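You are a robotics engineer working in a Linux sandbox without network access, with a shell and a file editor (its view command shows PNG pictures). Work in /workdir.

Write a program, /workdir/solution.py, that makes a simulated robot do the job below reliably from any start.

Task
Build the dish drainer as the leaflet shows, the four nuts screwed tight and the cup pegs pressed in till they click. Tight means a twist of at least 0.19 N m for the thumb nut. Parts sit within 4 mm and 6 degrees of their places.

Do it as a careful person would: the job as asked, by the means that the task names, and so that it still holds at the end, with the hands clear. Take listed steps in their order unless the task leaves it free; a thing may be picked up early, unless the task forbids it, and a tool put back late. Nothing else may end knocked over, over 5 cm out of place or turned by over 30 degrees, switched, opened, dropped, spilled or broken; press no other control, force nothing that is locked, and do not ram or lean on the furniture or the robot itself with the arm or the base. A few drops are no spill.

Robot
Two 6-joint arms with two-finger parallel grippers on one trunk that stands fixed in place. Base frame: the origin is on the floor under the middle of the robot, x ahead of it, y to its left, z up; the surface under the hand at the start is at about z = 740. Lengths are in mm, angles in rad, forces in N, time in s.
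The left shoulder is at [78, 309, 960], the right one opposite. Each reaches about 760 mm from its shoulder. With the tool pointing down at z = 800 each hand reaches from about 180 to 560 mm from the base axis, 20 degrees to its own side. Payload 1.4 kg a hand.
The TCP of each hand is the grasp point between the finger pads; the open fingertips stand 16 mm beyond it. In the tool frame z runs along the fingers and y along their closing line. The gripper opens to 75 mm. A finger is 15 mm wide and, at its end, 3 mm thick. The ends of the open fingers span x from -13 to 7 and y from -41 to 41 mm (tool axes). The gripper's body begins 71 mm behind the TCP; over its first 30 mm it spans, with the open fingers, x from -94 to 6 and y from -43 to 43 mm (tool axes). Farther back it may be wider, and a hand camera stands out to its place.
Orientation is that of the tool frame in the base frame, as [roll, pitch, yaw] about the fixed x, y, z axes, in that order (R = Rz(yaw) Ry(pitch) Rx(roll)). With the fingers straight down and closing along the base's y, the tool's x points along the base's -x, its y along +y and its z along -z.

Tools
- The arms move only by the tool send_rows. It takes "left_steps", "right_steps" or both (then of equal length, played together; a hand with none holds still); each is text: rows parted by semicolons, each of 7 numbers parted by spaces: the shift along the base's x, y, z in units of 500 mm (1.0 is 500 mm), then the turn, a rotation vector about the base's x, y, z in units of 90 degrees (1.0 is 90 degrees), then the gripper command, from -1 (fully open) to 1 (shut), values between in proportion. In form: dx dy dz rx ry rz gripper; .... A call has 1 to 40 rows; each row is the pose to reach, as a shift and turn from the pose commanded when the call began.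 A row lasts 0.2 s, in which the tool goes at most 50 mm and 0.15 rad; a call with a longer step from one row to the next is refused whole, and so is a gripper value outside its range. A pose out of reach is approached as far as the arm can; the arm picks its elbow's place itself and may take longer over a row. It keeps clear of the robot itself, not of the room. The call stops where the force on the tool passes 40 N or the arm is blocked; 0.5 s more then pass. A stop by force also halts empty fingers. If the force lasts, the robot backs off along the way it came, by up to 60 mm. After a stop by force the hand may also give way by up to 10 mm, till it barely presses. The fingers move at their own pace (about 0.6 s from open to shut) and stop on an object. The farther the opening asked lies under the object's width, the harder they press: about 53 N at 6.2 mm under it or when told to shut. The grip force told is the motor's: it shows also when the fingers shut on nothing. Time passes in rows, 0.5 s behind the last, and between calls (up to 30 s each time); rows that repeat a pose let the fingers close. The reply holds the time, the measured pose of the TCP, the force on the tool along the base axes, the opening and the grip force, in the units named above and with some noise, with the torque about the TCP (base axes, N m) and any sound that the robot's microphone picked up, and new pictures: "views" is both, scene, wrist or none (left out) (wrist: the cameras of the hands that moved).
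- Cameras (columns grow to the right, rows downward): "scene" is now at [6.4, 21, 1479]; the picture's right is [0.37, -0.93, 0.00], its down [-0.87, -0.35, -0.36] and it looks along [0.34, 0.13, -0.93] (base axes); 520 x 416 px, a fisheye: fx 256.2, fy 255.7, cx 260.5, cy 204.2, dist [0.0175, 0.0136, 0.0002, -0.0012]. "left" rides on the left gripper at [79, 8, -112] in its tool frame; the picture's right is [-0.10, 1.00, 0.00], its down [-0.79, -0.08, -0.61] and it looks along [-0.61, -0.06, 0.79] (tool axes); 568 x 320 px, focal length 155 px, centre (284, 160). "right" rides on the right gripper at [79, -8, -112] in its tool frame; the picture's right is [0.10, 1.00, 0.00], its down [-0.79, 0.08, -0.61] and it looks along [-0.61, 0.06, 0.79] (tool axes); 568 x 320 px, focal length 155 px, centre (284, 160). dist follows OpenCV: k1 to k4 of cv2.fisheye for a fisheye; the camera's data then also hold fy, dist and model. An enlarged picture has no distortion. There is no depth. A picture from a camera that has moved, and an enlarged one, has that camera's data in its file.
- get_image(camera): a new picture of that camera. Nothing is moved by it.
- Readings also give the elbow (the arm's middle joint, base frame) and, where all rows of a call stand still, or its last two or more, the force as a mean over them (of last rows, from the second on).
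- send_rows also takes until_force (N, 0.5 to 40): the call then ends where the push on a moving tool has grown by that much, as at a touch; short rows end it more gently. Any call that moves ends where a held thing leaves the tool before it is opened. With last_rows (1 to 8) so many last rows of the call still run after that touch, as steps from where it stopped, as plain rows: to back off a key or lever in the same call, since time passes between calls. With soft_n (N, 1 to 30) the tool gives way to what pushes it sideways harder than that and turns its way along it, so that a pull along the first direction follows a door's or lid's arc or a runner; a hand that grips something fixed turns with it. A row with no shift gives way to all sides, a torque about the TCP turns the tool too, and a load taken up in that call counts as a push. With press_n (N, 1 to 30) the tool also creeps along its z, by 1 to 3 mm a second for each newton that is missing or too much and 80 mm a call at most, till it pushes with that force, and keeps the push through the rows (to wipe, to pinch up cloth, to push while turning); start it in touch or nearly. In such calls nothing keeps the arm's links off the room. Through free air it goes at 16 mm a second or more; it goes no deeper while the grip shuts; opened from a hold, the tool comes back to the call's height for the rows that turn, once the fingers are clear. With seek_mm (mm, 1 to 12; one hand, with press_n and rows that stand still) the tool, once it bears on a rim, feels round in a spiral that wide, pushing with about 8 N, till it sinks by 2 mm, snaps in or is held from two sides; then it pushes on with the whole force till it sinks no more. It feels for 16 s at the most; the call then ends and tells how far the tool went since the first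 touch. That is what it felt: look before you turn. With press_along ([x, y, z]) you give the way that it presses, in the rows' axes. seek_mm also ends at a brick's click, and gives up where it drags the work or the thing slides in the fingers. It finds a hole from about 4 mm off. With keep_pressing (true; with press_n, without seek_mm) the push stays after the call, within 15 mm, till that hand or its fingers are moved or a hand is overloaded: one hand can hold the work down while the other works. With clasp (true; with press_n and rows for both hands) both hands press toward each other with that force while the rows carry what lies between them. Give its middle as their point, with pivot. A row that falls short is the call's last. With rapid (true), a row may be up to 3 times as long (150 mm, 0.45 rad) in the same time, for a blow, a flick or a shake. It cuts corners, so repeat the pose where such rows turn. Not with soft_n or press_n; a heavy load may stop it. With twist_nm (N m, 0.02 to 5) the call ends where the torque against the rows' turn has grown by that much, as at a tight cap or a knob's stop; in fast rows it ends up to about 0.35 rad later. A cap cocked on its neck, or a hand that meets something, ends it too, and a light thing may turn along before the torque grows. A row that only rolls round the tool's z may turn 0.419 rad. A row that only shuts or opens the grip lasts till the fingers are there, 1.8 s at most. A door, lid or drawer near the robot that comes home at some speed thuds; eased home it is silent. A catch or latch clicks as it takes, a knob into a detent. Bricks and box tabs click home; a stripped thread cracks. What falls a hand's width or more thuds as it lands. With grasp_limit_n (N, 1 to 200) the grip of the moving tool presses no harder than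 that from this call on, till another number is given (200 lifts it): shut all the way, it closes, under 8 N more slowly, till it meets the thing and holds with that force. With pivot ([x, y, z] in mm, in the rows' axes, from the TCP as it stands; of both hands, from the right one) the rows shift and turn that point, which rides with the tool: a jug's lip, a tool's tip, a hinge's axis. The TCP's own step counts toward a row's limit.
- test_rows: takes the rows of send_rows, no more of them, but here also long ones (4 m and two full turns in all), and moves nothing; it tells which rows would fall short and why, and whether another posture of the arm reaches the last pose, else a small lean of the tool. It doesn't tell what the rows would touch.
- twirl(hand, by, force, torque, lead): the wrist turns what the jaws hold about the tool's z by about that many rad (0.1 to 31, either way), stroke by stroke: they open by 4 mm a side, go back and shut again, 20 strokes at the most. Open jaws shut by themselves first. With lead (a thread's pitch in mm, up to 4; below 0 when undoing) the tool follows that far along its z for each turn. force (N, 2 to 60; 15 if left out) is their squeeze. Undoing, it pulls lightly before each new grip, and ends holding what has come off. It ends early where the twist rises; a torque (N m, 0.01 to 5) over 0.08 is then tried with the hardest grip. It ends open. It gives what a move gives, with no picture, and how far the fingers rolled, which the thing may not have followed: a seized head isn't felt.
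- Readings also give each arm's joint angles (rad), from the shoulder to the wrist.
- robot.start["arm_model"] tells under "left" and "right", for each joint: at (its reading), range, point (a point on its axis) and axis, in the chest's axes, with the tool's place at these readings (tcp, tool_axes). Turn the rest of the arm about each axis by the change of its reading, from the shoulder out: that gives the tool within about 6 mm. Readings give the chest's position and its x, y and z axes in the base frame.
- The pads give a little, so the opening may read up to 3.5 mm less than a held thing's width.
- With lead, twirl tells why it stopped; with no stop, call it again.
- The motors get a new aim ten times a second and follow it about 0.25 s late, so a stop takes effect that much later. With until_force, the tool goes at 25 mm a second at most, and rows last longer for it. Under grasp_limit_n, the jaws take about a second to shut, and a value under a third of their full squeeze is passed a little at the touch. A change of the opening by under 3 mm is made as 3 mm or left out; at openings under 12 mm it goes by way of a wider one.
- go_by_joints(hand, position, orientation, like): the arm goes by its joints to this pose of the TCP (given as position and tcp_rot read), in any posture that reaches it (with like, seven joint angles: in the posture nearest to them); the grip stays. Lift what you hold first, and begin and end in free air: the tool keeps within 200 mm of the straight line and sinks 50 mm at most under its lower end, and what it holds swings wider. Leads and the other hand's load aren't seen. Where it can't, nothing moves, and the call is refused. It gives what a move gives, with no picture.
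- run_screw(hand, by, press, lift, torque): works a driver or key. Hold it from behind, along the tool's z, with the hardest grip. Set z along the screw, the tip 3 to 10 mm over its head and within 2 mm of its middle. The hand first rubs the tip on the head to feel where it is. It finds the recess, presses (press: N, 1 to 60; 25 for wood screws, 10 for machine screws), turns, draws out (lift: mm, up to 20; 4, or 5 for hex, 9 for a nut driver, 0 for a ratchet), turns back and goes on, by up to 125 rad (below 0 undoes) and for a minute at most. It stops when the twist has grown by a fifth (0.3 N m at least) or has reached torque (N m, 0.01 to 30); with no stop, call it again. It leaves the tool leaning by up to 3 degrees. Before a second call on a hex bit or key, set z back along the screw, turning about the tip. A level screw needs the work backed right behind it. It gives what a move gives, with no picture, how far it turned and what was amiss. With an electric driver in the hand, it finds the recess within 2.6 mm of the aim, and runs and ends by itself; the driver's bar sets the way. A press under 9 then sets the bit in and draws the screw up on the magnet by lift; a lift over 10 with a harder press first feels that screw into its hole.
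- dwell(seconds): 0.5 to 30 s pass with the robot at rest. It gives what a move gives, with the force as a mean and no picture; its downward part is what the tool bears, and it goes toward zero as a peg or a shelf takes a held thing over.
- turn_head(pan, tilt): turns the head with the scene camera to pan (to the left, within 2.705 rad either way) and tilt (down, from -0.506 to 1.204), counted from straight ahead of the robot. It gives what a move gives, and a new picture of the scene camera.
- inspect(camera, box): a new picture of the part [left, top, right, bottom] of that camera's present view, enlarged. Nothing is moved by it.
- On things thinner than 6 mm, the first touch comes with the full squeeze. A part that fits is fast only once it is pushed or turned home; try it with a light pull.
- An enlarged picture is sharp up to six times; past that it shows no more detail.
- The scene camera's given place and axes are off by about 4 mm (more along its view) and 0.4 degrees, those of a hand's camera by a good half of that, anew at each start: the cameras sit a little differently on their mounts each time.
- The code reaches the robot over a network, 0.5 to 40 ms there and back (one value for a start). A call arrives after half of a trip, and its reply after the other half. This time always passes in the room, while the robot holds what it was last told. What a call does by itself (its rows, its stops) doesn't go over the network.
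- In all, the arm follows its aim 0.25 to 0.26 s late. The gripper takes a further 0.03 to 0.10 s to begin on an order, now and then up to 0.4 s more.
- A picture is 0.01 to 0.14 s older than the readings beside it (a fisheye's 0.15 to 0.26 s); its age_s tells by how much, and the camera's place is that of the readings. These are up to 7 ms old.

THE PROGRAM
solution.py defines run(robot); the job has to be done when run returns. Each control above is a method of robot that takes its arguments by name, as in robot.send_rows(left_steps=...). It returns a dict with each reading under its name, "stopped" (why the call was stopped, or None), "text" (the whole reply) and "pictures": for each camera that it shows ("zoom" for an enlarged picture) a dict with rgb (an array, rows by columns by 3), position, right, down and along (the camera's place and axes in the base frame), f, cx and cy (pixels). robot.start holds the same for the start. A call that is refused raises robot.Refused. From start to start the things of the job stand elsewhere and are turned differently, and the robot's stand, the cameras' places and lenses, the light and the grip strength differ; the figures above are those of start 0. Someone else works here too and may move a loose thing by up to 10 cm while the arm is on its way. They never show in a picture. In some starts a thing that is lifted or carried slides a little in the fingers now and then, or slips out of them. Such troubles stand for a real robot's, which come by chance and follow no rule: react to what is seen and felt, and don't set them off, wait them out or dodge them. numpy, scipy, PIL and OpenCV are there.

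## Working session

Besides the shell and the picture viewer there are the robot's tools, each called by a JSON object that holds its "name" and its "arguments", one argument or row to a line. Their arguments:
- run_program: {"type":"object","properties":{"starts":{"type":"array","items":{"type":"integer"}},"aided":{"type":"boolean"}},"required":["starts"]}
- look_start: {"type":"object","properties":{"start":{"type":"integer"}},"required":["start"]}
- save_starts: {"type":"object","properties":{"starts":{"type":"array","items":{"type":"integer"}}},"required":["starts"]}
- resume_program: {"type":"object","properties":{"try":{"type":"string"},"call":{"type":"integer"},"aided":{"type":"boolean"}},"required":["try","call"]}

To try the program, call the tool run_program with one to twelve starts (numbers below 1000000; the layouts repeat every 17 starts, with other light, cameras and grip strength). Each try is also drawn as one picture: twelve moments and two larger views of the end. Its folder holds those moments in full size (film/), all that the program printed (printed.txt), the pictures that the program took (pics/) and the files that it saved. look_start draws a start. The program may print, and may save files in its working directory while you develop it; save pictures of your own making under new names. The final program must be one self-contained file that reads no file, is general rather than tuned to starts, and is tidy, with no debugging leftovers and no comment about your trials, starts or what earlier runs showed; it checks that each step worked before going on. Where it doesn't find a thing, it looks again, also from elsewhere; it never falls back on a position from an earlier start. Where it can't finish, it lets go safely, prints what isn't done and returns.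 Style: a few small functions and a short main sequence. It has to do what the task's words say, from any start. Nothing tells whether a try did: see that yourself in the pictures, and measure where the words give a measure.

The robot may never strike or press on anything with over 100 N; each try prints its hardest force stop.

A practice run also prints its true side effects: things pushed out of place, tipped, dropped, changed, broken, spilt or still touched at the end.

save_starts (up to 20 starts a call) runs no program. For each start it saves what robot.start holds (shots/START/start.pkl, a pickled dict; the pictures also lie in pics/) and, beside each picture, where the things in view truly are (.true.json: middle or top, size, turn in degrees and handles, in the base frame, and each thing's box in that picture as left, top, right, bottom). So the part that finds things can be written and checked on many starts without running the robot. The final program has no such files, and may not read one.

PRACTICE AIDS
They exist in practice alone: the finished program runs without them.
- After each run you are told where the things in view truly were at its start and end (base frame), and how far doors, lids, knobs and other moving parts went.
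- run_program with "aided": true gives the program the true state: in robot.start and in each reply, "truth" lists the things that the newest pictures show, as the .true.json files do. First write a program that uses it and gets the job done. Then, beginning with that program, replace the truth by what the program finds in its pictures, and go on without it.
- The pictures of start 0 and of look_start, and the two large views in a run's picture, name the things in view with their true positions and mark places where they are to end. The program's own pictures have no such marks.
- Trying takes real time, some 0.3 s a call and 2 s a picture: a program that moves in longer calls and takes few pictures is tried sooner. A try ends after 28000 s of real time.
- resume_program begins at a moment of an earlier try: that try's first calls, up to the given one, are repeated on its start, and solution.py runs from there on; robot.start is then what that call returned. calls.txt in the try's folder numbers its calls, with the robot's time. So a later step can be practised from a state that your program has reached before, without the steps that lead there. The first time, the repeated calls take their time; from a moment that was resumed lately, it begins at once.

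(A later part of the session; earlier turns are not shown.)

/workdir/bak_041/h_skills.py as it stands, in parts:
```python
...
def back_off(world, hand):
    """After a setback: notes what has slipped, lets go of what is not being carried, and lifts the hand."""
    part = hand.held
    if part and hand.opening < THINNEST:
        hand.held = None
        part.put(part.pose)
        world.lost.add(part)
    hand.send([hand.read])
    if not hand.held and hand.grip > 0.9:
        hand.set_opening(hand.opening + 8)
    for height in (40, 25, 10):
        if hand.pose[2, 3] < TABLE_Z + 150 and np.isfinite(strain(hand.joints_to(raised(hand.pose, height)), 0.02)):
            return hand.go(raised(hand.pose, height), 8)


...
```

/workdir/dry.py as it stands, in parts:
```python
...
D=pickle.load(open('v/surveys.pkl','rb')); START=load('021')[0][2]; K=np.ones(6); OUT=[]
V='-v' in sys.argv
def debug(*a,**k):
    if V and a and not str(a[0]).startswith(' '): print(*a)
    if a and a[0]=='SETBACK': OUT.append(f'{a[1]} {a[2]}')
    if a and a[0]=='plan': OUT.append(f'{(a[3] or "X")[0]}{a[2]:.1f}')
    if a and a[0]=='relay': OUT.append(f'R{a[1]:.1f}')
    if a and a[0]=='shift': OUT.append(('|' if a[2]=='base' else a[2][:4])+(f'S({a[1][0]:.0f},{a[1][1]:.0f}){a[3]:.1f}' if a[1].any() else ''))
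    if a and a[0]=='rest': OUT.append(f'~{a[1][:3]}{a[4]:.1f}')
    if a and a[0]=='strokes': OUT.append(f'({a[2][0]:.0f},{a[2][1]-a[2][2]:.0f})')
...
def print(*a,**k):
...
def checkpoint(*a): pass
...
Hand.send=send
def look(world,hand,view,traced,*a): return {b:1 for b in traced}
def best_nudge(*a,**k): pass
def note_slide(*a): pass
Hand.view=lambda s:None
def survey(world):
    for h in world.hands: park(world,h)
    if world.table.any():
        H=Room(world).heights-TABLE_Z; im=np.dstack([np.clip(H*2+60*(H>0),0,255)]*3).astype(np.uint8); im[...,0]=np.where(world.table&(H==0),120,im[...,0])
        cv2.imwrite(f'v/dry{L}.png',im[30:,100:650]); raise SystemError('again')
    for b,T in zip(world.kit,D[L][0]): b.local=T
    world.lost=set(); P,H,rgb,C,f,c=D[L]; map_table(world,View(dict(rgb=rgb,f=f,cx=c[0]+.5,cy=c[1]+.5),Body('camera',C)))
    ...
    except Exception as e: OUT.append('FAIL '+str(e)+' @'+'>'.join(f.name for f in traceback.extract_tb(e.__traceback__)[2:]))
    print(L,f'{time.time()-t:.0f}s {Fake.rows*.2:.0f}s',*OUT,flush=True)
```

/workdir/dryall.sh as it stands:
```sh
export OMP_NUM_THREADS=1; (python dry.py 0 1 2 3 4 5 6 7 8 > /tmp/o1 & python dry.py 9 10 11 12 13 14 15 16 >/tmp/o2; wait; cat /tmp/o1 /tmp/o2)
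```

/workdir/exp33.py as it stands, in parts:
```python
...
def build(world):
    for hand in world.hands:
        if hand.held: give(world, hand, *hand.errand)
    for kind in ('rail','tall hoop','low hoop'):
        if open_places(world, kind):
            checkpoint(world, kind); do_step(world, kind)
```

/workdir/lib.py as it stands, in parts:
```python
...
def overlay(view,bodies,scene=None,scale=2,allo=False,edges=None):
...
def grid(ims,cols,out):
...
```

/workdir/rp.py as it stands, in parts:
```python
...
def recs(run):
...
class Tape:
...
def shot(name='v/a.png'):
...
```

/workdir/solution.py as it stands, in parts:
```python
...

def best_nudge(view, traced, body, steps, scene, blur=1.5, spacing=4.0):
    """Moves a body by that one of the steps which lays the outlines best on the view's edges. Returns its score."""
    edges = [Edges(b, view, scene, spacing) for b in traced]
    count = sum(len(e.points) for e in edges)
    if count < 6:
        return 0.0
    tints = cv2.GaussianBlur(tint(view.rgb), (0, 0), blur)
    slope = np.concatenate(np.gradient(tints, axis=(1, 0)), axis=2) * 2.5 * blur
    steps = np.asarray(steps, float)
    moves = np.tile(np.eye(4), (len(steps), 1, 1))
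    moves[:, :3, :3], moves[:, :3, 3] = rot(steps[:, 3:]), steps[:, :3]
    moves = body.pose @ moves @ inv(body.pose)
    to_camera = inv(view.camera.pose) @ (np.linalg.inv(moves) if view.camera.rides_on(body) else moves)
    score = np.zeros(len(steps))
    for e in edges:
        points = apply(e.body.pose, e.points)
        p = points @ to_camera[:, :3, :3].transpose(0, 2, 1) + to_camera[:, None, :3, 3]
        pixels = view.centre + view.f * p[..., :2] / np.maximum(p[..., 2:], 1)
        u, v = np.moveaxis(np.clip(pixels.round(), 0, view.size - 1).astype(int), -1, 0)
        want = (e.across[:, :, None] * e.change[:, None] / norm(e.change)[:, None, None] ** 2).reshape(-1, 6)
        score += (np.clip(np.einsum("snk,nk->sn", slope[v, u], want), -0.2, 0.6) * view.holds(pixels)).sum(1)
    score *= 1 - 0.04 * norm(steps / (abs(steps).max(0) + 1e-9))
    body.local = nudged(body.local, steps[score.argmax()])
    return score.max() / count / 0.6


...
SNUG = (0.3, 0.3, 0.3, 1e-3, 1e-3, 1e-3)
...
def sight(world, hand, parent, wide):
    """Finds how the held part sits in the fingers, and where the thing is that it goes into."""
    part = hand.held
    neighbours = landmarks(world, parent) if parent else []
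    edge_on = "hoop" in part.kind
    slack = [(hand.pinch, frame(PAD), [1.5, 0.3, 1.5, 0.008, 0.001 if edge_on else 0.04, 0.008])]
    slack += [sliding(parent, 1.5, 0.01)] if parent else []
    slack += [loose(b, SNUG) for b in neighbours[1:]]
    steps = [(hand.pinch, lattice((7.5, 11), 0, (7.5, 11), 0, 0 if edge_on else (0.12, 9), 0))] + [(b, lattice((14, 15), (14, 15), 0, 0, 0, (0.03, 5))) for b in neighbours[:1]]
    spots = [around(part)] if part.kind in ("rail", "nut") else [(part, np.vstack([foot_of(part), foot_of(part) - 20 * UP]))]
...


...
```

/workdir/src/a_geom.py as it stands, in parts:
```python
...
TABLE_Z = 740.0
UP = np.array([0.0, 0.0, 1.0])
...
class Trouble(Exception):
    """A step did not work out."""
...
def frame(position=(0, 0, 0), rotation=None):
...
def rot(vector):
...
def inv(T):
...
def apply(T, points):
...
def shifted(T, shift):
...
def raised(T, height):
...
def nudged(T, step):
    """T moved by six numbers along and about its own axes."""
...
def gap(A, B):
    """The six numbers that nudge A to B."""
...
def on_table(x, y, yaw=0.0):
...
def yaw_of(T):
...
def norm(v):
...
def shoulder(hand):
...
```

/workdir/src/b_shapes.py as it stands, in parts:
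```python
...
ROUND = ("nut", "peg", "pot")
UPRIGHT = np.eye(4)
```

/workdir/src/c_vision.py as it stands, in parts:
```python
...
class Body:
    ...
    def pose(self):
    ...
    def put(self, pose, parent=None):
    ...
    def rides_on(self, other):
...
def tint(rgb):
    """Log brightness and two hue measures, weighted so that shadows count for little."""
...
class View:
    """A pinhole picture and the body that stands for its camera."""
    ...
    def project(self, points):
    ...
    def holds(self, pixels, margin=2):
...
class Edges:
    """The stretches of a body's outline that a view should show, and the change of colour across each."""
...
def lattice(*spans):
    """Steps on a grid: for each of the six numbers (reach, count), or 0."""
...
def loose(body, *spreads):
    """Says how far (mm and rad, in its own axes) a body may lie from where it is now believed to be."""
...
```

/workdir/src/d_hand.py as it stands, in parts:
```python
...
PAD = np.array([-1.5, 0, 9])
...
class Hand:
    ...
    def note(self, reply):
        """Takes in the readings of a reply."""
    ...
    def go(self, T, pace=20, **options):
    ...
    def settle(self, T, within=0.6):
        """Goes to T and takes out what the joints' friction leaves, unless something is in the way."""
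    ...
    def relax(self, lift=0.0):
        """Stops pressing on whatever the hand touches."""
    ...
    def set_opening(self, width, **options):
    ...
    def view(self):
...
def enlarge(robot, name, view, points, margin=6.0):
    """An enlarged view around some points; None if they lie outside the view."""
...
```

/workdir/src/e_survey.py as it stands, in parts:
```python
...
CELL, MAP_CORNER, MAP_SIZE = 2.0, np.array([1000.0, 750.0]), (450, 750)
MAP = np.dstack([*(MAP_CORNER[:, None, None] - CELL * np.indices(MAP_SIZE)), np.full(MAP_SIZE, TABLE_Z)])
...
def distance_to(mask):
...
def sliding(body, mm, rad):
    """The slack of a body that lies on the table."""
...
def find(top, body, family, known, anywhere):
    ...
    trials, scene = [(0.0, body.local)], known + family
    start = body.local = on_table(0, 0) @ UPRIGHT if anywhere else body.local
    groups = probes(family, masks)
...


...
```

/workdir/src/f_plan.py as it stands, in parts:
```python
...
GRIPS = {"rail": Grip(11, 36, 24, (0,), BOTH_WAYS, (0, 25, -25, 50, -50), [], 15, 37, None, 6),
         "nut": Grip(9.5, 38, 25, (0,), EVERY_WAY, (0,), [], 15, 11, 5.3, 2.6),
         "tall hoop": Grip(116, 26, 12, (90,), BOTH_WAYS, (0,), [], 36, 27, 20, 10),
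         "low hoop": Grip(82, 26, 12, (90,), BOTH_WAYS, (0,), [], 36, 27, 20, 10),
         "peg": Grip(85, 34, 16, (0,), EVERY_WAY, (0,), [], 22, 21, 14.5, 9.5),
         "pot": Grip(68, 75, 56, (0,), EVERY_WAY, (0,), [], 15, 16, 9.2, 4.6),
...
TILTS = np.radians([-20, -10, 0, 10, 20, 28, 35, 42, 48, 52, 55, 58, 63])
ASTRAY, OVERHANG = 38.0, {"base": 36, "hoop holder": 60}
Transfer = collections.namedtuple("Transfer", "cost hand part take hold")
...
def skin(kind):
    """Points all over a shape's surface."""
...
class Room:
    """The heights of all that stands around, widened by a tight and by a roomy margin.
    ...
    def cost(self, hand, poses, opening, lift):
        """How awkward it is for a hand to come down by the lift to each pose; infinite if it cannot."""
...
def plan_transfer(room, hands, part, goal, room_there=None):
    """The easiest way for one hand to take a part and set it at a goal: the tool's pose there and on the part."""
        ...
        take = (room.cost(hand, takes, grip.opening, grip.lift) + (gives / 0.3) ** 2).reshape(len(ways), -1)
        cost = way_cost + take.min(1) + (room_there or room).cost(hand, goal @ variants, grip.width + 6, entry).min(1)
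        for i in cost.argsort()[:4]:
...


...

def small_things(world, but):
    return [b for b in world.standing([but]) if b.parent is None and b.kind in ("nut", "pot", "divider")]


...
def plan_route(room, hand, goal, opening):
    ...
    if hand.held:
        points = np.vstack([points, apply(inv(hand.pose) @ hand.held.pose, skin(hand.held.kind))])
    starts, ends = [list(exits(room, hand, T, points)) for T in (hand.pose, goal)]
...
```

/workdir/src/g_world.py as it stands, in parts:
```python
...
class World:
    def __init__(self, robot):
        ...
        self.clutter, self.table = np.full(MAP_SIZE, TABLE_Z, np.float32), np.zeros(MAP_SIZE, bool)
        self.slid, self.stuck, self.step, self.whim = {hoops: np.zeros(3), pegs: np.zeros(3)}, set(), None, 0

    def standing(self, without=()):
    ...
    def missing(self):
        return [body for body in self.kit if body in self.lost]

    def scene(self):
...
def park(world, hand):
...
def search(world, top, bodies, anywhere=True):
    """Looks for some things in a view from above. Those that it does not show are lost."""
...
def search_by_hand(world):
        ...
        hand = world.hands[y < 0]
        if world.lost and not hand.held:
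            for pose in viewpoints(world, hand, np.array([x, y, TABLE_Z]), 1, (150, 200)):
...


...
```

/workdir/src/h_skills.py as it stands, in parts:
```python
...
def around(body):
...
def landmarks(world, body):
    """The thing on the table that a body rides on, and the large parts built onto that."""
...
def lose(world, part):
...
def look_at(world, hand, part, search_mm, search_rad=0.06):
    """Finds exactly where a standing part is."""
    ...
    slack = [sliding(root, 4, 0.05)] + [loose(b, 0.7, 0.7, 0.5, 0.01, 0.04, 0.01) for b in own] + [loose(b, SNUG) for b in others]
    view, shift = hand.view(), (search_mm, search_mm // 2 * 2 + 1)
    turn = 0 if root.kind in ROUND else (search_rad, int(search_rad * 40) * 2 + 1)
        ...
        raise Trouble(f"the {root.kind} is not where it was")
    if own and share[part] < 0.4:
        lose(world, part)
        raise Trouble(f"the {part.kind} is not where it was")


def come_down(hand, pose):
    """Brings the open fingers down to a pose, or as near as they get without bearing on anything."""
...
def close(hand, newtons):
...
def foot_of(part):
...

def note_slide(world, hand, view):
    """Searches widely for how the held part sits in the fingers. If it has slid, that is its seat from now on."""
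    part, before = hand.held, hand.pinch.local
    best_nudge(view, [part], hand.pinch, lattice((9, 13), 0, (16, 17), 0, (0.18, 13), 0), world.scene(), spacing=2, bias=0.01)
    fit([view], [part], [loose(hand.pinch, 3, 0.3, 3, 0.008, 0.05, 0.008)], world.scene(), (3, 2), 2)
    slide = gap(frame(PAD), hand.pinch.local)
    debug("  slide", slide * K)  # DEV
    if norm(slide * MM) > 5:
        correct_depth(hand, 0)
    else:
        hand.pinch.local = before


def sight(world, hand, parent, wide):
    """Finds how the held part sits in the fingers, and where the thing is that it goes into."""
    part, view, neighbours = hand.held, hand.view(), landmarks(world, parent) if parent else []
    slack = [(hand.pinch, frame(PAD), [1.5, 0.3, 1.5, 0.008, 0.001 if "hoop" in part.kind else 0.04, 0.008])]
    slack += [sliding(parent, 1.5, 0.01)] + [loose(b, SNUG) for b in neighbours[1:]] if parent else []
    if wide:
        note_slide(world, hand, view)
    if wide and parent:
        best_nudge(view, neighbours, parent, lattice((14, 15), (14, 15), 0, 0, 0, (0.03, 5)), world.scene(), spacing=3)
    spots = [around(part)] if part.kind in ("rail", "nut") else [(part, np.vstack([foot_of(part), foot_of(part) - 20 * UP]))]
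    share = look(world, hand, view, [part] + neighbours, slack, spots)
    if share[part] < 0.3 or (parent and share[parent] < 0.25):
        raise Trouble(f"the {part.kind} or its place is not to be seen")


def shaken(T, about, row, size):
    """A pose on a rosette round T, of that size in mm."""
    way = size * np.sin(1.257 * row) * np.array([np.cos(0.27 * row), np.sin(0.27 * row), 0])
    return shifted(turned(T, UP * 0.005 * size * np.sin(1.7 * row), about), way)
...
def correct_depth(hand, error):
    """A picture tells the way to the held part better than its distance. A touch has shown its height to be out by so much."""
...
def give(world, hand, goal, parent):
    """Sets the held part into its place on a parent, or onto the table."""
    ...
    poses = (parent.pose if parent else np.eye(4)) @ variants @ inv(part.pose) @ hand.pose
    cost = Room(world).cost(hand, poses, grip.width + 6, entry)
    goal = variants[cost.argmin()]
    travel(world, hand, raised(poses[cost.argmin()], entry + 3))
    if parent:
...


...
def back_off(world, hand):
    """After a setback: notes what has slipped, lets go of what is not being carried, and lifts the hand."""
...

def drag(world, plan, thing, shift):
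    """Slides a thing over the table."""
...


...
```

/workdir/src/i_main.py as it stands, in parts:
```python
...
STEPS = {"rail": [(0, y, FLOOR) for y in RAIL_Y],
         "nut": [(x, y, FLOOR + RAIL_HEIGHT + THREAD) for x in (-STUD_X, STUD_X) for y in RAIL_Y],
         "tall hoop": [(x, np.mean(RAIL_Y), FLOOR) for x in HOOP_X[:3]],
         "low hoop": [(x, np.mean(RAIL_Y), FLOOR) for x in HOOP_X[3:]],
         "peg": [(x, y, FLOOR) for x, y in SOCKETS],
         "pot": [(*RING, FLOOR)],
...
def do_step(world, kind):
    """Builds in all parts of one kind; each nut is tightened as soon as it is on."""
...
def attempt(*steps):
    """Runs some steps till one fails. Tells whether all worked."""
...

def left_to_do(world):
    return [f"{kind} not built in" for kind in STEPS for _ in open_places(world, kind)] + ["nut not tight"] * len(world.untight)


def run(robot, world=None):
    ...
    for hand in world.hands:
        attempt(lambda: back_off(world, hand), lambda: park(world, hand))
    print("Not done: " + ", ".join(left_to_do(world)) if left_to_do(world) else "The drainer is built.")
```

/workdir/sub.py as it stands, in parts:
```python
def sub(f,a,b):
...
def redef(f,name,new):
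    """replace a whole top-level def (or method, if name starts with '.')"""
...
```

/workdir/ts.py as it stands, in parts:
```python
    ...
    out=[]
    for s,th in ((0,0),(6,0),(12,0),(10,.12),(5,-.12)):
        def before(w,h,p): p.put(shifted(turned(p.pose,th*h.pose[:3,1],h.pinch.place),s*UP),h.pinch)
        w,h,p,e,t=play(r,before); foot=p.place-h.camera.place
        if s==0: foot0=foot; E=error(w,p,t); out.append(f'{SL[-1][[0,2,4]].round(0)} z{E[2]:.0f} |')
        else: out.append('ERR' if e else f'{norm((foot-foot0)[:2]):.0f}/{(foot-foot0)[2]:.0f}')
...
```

```bash
cd /workdir && cat > /tmp/t.py <<'E'
exec(open('lib.py').read()); exec(open('rp.py').read())
def profile(view,part,scene,S,blur):
    tints=cv2.GaussianBlur(tint(view.rgb),(0,0),blur); slope=np.concatenate(np.gradient(tints,axis=(1,0)),axis=2)*2.5*blur
    e=Edges(part,view,scene,1.5); P=apply(part.pose,e.points)
    px=np.array([view.project(P-s*UP)[0] for s in S]); w=np.ptp((px*e.across).sum(-1),axis=0); w=(w/w.max())**2
    u,v=np.moveaxis(np.clip(px.round(),0,view.size-1).astype(int),-1,0)
    want=(e.across[:,:,None]*e.change[:,None]/norm(e.change)[:,None,None]**2).reshape(-1,6)
    return (np.clip(np.einsum('snk,nk->sn',slope[v,u],want),-.2,.6)*w).sum(1)/w.sum()/.6
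S=np.arange(-16,17,2.); ims=[]
for run in sys.argv[2:]:
  prev=None
  for r in recs(run):
    first=r['wide'] and prev is not None and prev['name']=='look_at'; prev=r
    if not first or not re.search(sys.argv[1],r['kind']): continue
    world,args=pickle.loads(r['blob']); t=Tape(r); h=args[0]; p=h.held; h.note(t.all[0])
    V=[View(t.all[0]['pictures'][h.name],h.camera),View(t.all[1]['pictures']['zoom'],h.camera)]
    print(run[-2:],r['shot'],r['kind'][:4],*[''.join(' .:-=+*#%@'[int(np.clip(x*10,0,9))] for x in profile(v,p,world.scene(),S,b))+'|' for v,b in zip(V,(1,2))])
    ims.append(overlay(V[0],[p],world.scene(),3)[80:620,720:980])
grid(ims[::3][:8],8,'v/a.png')
E
python /tmp/t.py hoop 050_start11 050_start5 050_start2 050_start14
```

```text
11 32 tall ....:::-==.      |       .::       .|
11 46 tall     ...  .--==+=-|    ..... ..--#=  |
t5 24 tall  . ....--.       |        :         |
t5 31 tall     :..:-.       |       .          |
t5 41 tall .. ::::=-:       |  .   ...    ...:.|
t5 52 low  ....:::::..      |   .....-#:       |
t5 59 low  ....::::::.      | .  ....:+*.      |
t5 66 low  .:--:-=::        |  .--::+%=:..     |
t2 28 tall     :..--.       |  ........        |
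t2 35 tall     .. .=-....   |   .-:::...:--::::|
t2 49 tall .. .:::-=-.     .| .......:...     .|
t2 59 low  ...:::.:-:.      | .......:=#.      |
t2 67 low     .......       |    .  ..=.       |
14 34 tall  . .::.:=:.      |       ..    .    |
14 44 tall  . .::.:=:.      |   ....-.         |
14 52 tall   .. .:--:..     |           .::... |
14 83 tall    ::::--.       |    . .=-         |
14 93 low    ... :          |   ... :*-        |
14 100 low    .:::---.       |   ....:+#.       |
14 107 low  ...:::--=-       |   ....:=%-..     |
```

View /workdir/v/a.png

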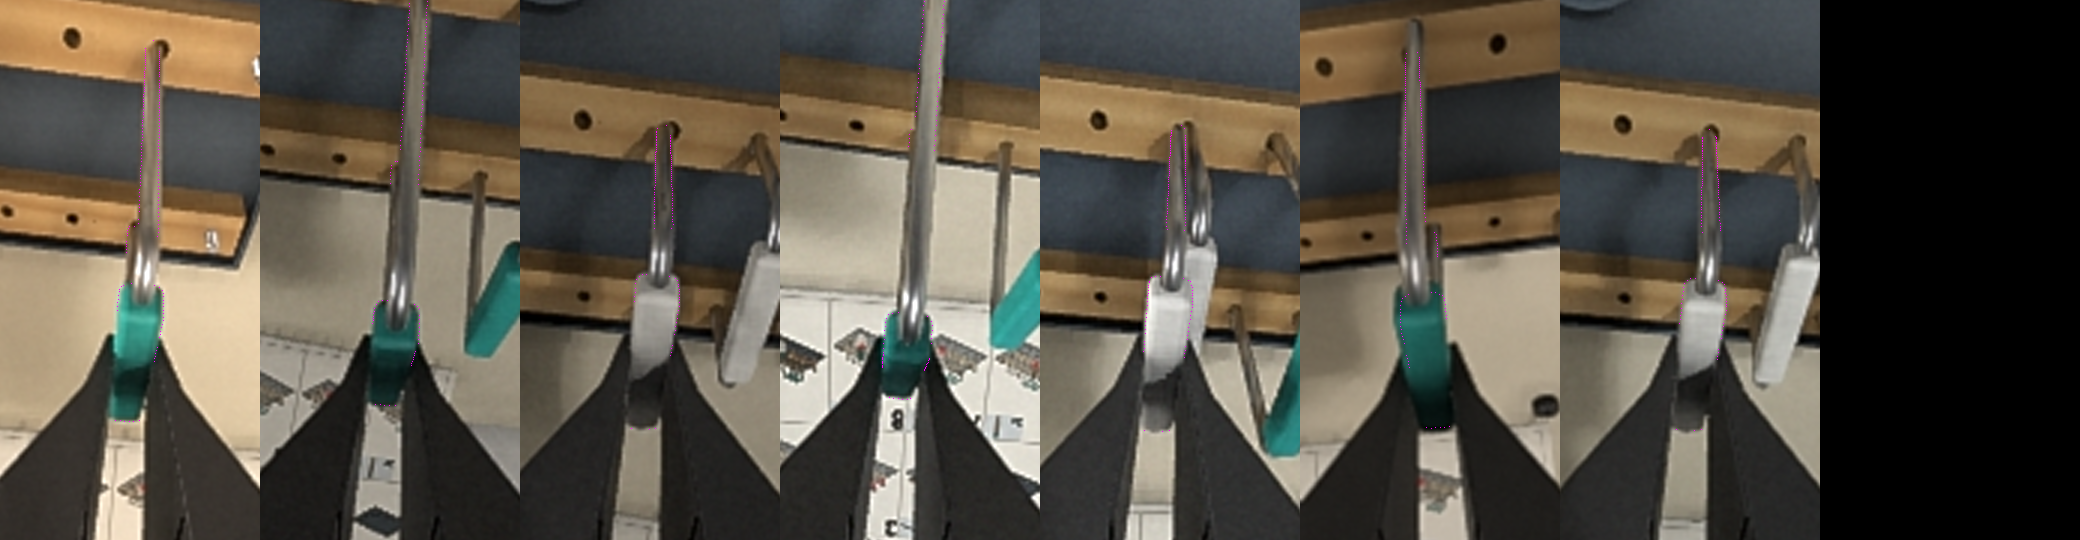

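```bash
cd /workdir && python - <<'E'
exec(open('sub.py').read())
redef('c_vision','best_nudge','''
def best_nudge(view, traced, body, steps, scene, blur=1.5, spacing=4.0):
    """Moves a body by that one of the steps which lays the outlines best on the view's edges.
    An outline counts the more, the farther the steps move it."""
    edges = [Edges(b, view, scene, spacing) for b in traced]
    points = np.vstack([apply(e.body.pose, e.points) for e in edges])
    across, change = np.vstack([e.across for e in edges]), np.vstack([e.change for e in edges])
    if len(points) < 6:
        return
    tints = cv2.GaussianBlur(tint(view.rgb), (0, 0), blur)
    slope = np.concatenate(np.gradient(tints, axis=(1, 0)), axis=2) * 2.5 * blur
    moves = np.tile(np.eye(4), (len(steps), 1, 1))
    moves[:, :3, :3], moves[:, :3, 3] = rot(steps[:, 3:]), steps[:, :3]
    moves = body.pose @ moves @ inv(body.pose)
    to_camera = inv(view.camera.pose) @ (np.linalg.inv(moves) if view.camera.rides_on(body) else moves)
    p = points @ to_camera[:, :3, :3].transpose(0, 2, 1) + to_camera[:, None, :3, 3]
    pixels = view.centre + view.f * p[..., :2] / np.maximum(p[..., 2:], 1)
    u, v = np.moveaxis(np.clip(pixels.round(), 0, view.size - 1).astype(int), -1, 0)
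    want = (across[:, :, None] * change[:, None] / norm(change)[:, None, None] ** 2).reshape(-1, 6)
    travel = np.ptp((pixels * across).sum(-1), axis=0)
    weight = np.minimum(travel, 0.6 * np.percentile(travel, 97)) ** 2
    score = (np.clip(np.einsum("snk,nk->sn", slope[v, u], want), -0.2, 0.6) * view.holds(pixels)) @ weight
    score *= 1 - 0.04 * norm(steps / (abs(steps).max(0) + 1e-9))
    body.local = nudged(body.local, steps[score.argmax()])
''')
redef('h_skills','note_slide','''
def note_slide(world, hand, view):
    """Finds whether the held part has slid down in the fingers. If so, that is its seat from now on."""
    part, before = hand.held, hand.pinch.local
    points = apply(part.pose, skin(part.kind))
    points = points[norm(points - hand.pinch.place) < 45]
    close_up = enlarge(world.robot, hand.name, view, [points + 8 * UP, points - SLIDE * UP])
    steps = np.outer(np.arange(-SLIDE, 9), np.r_[hand.pinch.pose[2, :3], 0, 0, 0])
    best_nudge(close_up or view, [part], hand.pinch, steps, world.scene(), blur=2.5, spacing=2)
    debug("  slide", gap(before, hand.pinch.local)[:3])  # DEV
    if norm(gap(before, hand.pinch.local)) > 5:
        correct_depth(hand, 0)
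    else:
        hand.pinch.local = before
''')
redef('h_skills','sight','''
def sight(world, hand, parent, wide):
    """Finds how the held part sits in the fingers, and where the thing is that it goes into."""
    part, view, neighbours = hand.held, hand.view(), landmarks(world, parent) if parent else []
    edge_on, play = "hoop" in part.kind, (7.5, 11) if part.kind == "nut" else (4.5, 7)
    slack = [(hand.pinch, frame(PAD), [1.5, 0.3, 1.5, 0.008, 0.001 if edge_on else 0.04, 0.008])]
    slack += [sliding(parent, 1.5, 0.01)] + [loose(b, SNUG) for b in neighbours[1:]] if parent else []
    if wide and part.kind != "nut":
        note_slide(world, hand, view)
    if wide and not edge_on:
        best_nudge(view, [part], hand.pinch, lattice(play, 0, play, 0, (0.12, 9), 0), world.scene(), spacing=3)
    if wide and parent:
        best_nudge(view, neighbours, parent, lattice((14, 15), (14, 15), 0, 0, 0, (0.03, 5)), world.scene(), spacing=3)
    spots = [around(part)] if part.kind in ("rail", "nut") else [(part, np.vstack([foot_of(part), foot_of(part) - 20 * UP]))]
    share = look(world, hand, view, [part] + neighbours, slack, spots)
    if share[part] < 0.3 or (parent and share[parent] < 0.25):
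        raise Trouble(f"the {part.kind} or its place is not to be seen")
''')
sub('f_plan','ASTRAY, OVERHANG = 38.0,','SLIDE, ASTRAY, OVERHANG = 16, 38.0,')
sub('f_plan','''        points = np.vstack([points, apply(inv(hand.pose) @ hand.held.pose, skin(hand.held.kind))])''','''        held = apply(hand.held.pose, skin(hand.held.kind))
        points = np.vstack([points, apply(inv(hand.pose), np.vstack([held, held - 0.6 * SLIDE * UP]))])''')
sub('f_plan','grip.width + 6, entry).min(1)','grip.width + 6, entry + 8).min(1)')
sub('h_skills','''grip.width + 6, entry)
    goal = variants[cost.argmin()]
    travel(world, hand, raised(poses[cost.argmin()], entry + 3))''','''grip.width + 6, entry + 8)
    goal = variants[cost.argmin()]
    travel(world, hand, raised(poses[cost.argmin()], entry + 11))''')
redef('h_skills','release','''
def let_go(hand):
    """Opens the fingers by stages, so that a part has come to rest before it is free to tip, and lifts them."""
    hand.relax(-1)
    close(hand, 2)
    hand.held = None
    for _ in range(2):
        hand.set_opening(hand.opening + 3.4)
    hand.go(raised(hand.pose, 22), 8)


def release(world, hand, pose, parent):
    part = hand.held
    world.untight += [part] * (part.kind == "nut" and parent is not None)
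    part.parent, part.local, hand.held = parent, pose, None
    let_go(hand)
''')
sub('h_skills','''    hand.held = None
    for _ in range(2):''','''    for _ in range(2):''')
sub('h_skills','''def drag(''','''def straighten(world, hoop):
    """Looks whether a hoop leans in its holes, and if so stands it upright. Tells whether it leaned."""
    seat, plan = hoop.local, plan_transfer(Room(world, [hoop]), world.hands, hoop, hoop.pose)
    if not plan.hand:
        return False
    hand, on_hoop = plan.hand, inv(hoop.pose) @ plan.take
    travel(world, hand, raised(plan.take, 36), GRIPS[hoop.kind].opening)
    look_at(world, hand, hoop, 8)
    leaning = abs(gap(seat, hoop.local)[4]) > 0.035
    debug("lean", hoop.kind, gap(seat, hoop.local) * K, leaning)  # DEV
    if leaning:
        come_down(hand, raised(hoop.pose @ on_hoop, 18))
        come_down(hand, hoop.pose @ on_hoop)
        close(hand, 8)
        hand.settle(world.base.pose @ seat @ on_hoop)
        let_go(hand)
    hoop.local = seat
    return leaning


def drag(''')
sub('i_main','''            do_step(world, kind)
''','''            do_step(world, kind)
    checkpoint(world, "end")  # DEV
    hoops = [b for b in world.standing() if b.kind in STEPS and "hoop" in b.kind]
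    for _ in range(3):
        if not [hoop for hoop in sorted(hoops, key=lambda b: -b.local[0, 3]) if straighten(world, hoop)]:
            break
''')
E
sed -i 's/SL\[-1\]\[\[0,2,4\]\].round(0)/SL[-1].round(0) if SL else 0/; s/(10,.12),(5,-.12)/(8,.08)/' ts.py
export OMP_NUM_THREADS=1; (python ts.py 'nut|rail|low|div' 050_start11 050_start5 050_start2 > /tmp/o1 & python ts.py 'nut|rail|low|div' 050_start14 050_start3 > /tmp/o2; wait; cat /tmp/o1 /tmp/o2 | sort -k3,4 -s); python dry.py 3 14
```

```text
11 39 divider [ 0. -0. -1.] z-1 | 1/3 0/1 4/15
t3 41 divider [0. 0. 0.] z-1 | 0/0 0/-0 ERR
t5 52 low hoop [0. 0. 0.] z0 | 0/0 0/0 7/-1
t5 59 low hoop [0. 0. 1.] z1 | 0/-1 0/-1 6/-1
t5 66 low hoop [-0.  0. -2.] z1 | 2/5 1/2 7/1
t2 59 low hoop [ 0. -0.  1.] z0 | 1/-1 0/-1 6/-2
t2 67 low hoop [0. 0. 0.] z1 | 0/-0 0/0 7/-1
14 93 low hoop [-0. -0. -1.] z1 | 0/6 0/1 7/-1
14 100 low hoop [-0. -0. -1.] z1 | 1/5 0/1 6/-1
14 107 low hoop [0. 0. 0.] z0 | 0/0 0/1 7/-1
11 3 nut 0 z-0 | 2/5 ERR 3/7
11 7 nut 0 z-2 | 2/5 1/13 ERR
14 3 nut 0 z-3 | ERR ERR ERR
14 7 nut 0 z-2 | 2/5 ERR 2/7
14 13 nut 0 z-4 | 2/3 ERR ERR
t5 3 nut [ 0. -0. -7.] z-2 | 2/4 1/13 2/7
t2 3 nut [ 0. -0.  7.] z-2 | 2/5 ERR ERR
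t2 7 nut [ 0. -0.  7.] z-2 | 2/4 1/13 3/7
t2 42 nut [ 3.  0. 15.] z0 | 2/5 0/12 2/7
t3 3 nut [ 2. -0.  9.] z-2 | 2/4 ERR 3/6
t3 124 nut [-0. -0. -5.] z-0 | ERR ERR ERR
14 27 rail [ 0. -0.  1.] z1 | 0/-0 0/-0 0/-2
11 14 rail [0. 0. 0.] z0 | 0/-0 0/0 0/-1
11 22 rail [0. 0. 0.] z-0 | 0/0 0/0 0/-1
t5 10 rail [0. 0. 0.] z0 | 0/-0 0/0 0/-1
t5 17 rail [0. 0. 0.] z1 | 0/-0 0/0 0/-7
t2 14 rail [0. 0. 0.] z-1 | 0/0 0/0 0/-1
t2 21 rail [0. 0. 2.] z0 | 0/-0 0/-0 0/-2
14 20 rail [0. 0. 0.] z0 | 0/0 0/0 1/-5
t3 10 rail [0. 0. 0.] z-0 | 0/-0 0/-0 0/-0
t3 17 rail [0. 0. 1.] z1 | 0/-0 0/-0 0/-1
3 17s 955s ~nut0.6 |S(-110,20)0.2 l0.6 l1.6 | r0.0 (0,156) r0.0 (0,156) r0.4 (20,96) r0.8 (35,96) | Xinf R2.0 hoopS(-33,3)0.0 r1.7 Xinf R3.1 ~div0.3 hoopS(-62,6)0.0 r0.6 Xinf R1.3 hoopS(-62,6)0.0 r0.2 hoopS(133,-15)0.0 | r1.5 r0.0 r0.0 | l0.7 l0.3 l0.0 | r0.0 | r0.3
14 17s 1004s ~nut2.0 ~nut2.6 ~nut3.5 |S(-140,20)0.1 l1.2 l0.3 | l0.0 (0,156) l0.2 (10,156) l1.0 (0,156) l5.1 (10,144) |S(0,-50)inf r1.1 r2.4 Xinf R2.1 hoopS(-42,46)0.0 r1.1 hoopS(30,-25)0.0 | r1.8 r0.1 r0.1 | l0.0 l0.0 l0.0 | r1.5 | r6.9
```

```bash
cd /workdir && cat > /tmp/t.py <<'E'
exec(open('lib.py').read()); exec(open('rp.py').read())
def debug(*a,**k): print(*a)
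ims=[]
for run,n in (('050_start14',3),('050_start3',124)):
  r=[r for r in recs(run) if r['shot']==n][0]
  for s in (0,6):
    def before(w,h,p): p.put(shifted(p.pose,s*UP),h.pinch)
    w,h,p,e,t=play(r,before); ims.append(shot(None)[:,284-100:284+100].copy()); ims.append(shot(None)[:,568+100:568+468].copy())
cv2.imwrite('v/a.png',np.vstack([np.hstack(ims[:4]),np.hstack(ims[4:])])[...,::-1])
E
python /tmp/t.py
```

```text
  look {'nut': 0.86} wrist:[0. 0. 0. 0. 0. 0.] pinch:[ 0.75  0.04  0.59  0.01  2.29 -0.24]
  look {'nut': 0.21} wrist:[0. 0. 0. 0. 0. 0.] pinch:[-0.54  0.01 -0.39  0.04  1.15 -0.  ]
  look {'nut': 0.96} wrist:[0. 0. 0. 0. 0. 0.] pinch:[ 1.11 -0.13  0.4  -0.    9.96 -0.26]
  look {'nut': 0.14} wrist:[0. 0. 0. 0. 0. 0.] pinch:[ 0.57 -0.03  0.16  0.04 -0.83 -0.09]
```

View /workdir/v/a.png

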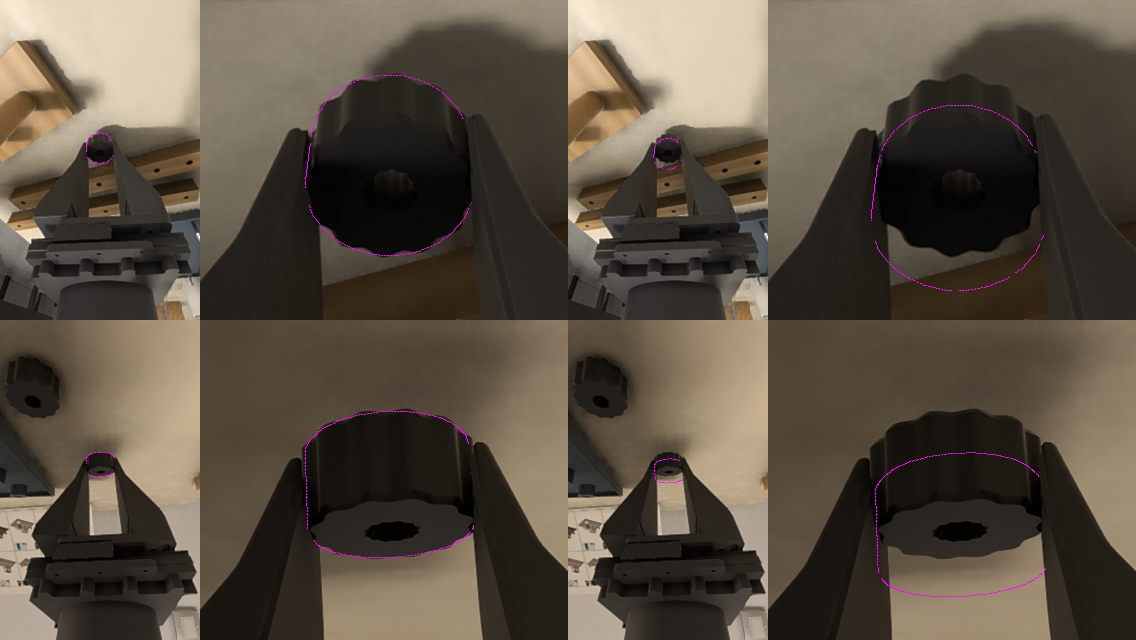

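```bash
cd /workdir && python - <<'E'
exec(open('sub.py').read())
sub('h_skills','''    edge_on, play = "hoop" in part.kind, (7.5, 11) if part.kind == "nut" else (4.5, 7)
''','''    edge_on = "hoop" in part.kind
''')
sub('h_skills','''    if wide and part.kind != "nut":
''','''    if wide:
''')
sub('h_skills','lattice(play, 0, play, 0, (0.12, 9), 0)','lattice((6, 9), 0, (3, 5), 0, (0.12, 9), 0)')
sub('h_skills','hand.pinch.local)) > 5:','hand.pinch.local)) > 3.5:')
sub('h_skills','''    if own and share[part] < 0.4:
        lose(world, part)
        raise Trouble(f"the {part.kind} is not where it was")
''','''    world.unseen[part] = world.unseen[part] + 1 if own and share[part] < 0.4 else 0
    if world.unseen[part] > 2:
        lose(world, part)
    if world.unseen[part]:
        part.local = before
        raise Trouble(f"the {part.kind} is not seen where it was")
''')
sub('h_skills','''    view, shift = hand.view(), (search_mm''','''    before, view, shift = part.local, hand.view(), (search_mm''')
sub('g_world','self.slid, self.stuck, self.step, self.whim = {hoops: np.zeros(3), pegs: np.zeros(3)}, set(), None, 0','self.slid, self.stuck = {hoops: np.zeros(3), pegs: np.zeros(3)}, set()\n        self.unseen, self.step, self.whim = collections.Counter(), None, 0')
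sub('g_world','return [body for body in self.kit if body in self.lost]','return [body for body in self.kit if body in self.lost and body.kind not in SLENDER]')
sub('g_world','if world.lost and not hand.held','if world.missing() and not hand.held')
sub('b_shapes','UPRIGHT = np.eye(4)\n','SLENDER = ("tall hoop", "low hoop", "peg")\n')
sub('e_survey','on_table(0, 0) @ UPRIGHT if','on_table(0, 0) if')
sub('i_main','''        attempt(lambda: back_off(world, hand), lambda: park(world, hand))
''','''        leave_off(world, hand)
''')
sub('i_main','''def left_to_do(''','''def leave_off(world, hand):
    """Sets down what a hand still holds, where it came from or else on the table, and takes the hand away."""
    attempt(lambda: back_off(world, hand))
    if hand.held:
        attempt(lambda: give(world, hand, *hand.origin))
    if hand.held:
        attempt(lambda: back_off(world, hand), lambda: give(world, hand, free_spot(world, hand), None))
    attempt(lambda: back_off(world, hand), lambda: park(world, hand))


def left_to_do(''')
sub('f_plan','''def small_things(''','''def free_spot(world, hand):
    """The roomiest place on the table within a hand's easy reach."""
    space = distance_to((Room(world).heights > TABLE_Z) | ~world.table) - abs(norm((MAP - shoulder(hand.name))[..., :2]) - 380) / 3
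    return on_table(*MAP[np.unravel_index(space.argmax(), MAP_SIZE)][:2], yaw_of(hand.held.pose))


def small_things(''')
s=open('dry.py').read()
s=s.replace("V='-v' in sys.argv","V='-v' in sys.argv; FAULT=float(os.environ.get('FAULT',0)); RNG=np.random.default_rng(int(os.environ.get('SEED',0)))")
s=s.replace("def look(world,hand,view,traced,*a): return {b:1 for b in traced}","""def look(world,hand,view,traced,*a):
    if RNG.random()<FAULT: raise Trouble('#')
    return {b:1 for b in traced}""")
s=s.replace("    if world.table.any():\n","    if world.table.any() and FAULT: return\n    if world.table.any():\n")
s=s.replace("if a and a[0]=='SETBACK': OUT.append(f'{a[1]} {a[2]}')","if a and a[0]=='SETBACK': OUT.append('#' if str(a[1])=='#' else f'<<{a[1]} {a[2][3:]}>>')")
s=s.replace("flush=True)","flush=True) if not FAULT else print(L,OUT.count('#'),*[o for o in OUT if '<<' in o or 'FAIL' in o],flush=True)")
open('dry.py','w').write(s)
E
export OMP_NUM_THREADS=1; (python ts.py 'nut' 050_start11 050_start5 050_start2 > /tmp/o1 & python ts.py 'nut' 050_start14 050_start3 > /tmp/o2; wait; cat /tmp/o1 /tmp/o2 | sort -k3,4 -s); FAULT=0.08 bash dryall.sh | cut -c1-420
```

```text
t2 42 nut [ 0. -0. -2.] z0 | 1/2 1/2 1/2
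t3 124 nut [ 1. -0.  1.] z-0 | 0/-0 0/-0 0/-0
t2 3 nut [-0. -0.  1.] z-2 | 0/-1 0/-1 0/-0
14 13 nut [-0.  0. -1.] z-4 | 0/0 0/0 1/1
11 3 nut [0. 0. 0.] z-0 | 0/0 0/0 1/0
11 7 nut [0. 0. 0.] z-2 | 0/-0 0/0 1/0
t5 3 nut [0. 0. 0.] z-2 | 0/0 0/0 1/0
t2 7 nut [0. 0. 0.] z-2 | 0/0 0/0 1/1
14 3 nut [0. 0. 2.] z-3 | 1/-1 1/-1 0/-0
14 7 nut [0. 0. 0.] z-2 | 0/0 0/0 1/0
t3 3 nut [0. 0. 0.] z-2 | 0/0 0/0 1/1
Not done: rail not built in, rail not built in, nut not built in, nut not built in, nut not built in, nut not built in, tall hoop not built in, tall hoop not built in, tall hoop not built in, low hoop not built in, low hoop not built in, low hoop not built in, peg not built in, peg not built in, peg not built in, pot not built in, divider not built in
0 5
Not done: nut not built in, tall hoop not built in, tall hoop not built in, tall hoop not built in, low hoop not built in, low hoop not built in, low hoop not built in, peg not built in, peg not built in, peg not built in, pot not built in, divider not built in
1 8
2 14
3 11
Not done: tall hoop not built in, tall hoop not built in, tall hoop not built in, low hoop not built in, low hoop not built in, low hoop not built in, peg not built in, peg not built in, peg not built in, pot not built in, divider not built in, nut not tight
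4 10
5 12
6 18
7 22
Not done: peg not built in, peg not built in, pot not built in, divider not built in
8 24
Not done: tall hoop not built in, low hoop not built in, low hoop not built in, low hoop not built in, peg not built in, peg not built in, peg not built in, pot not built in, divider not built in
9 13
10 13
11 12
12 12
Not done: nut not built in, tall hoop not built in, tall hoop not built in, tall hoop not built in, low hoop not built in, low hoop not built in, low hoop not built in, peg not built in, peg not built in, peg not built in, pot not built in, divider not built in
13 10
14 19
15 25
Not done: nut not built in, tall hoop not built in, tall hoop not built in, tall hoop not built in, low hoop not built in, low hoop not built in, low hoop not built in, peg not built in, peg not built in, peg not built in, pot not built in, divider not built in
16 12
```

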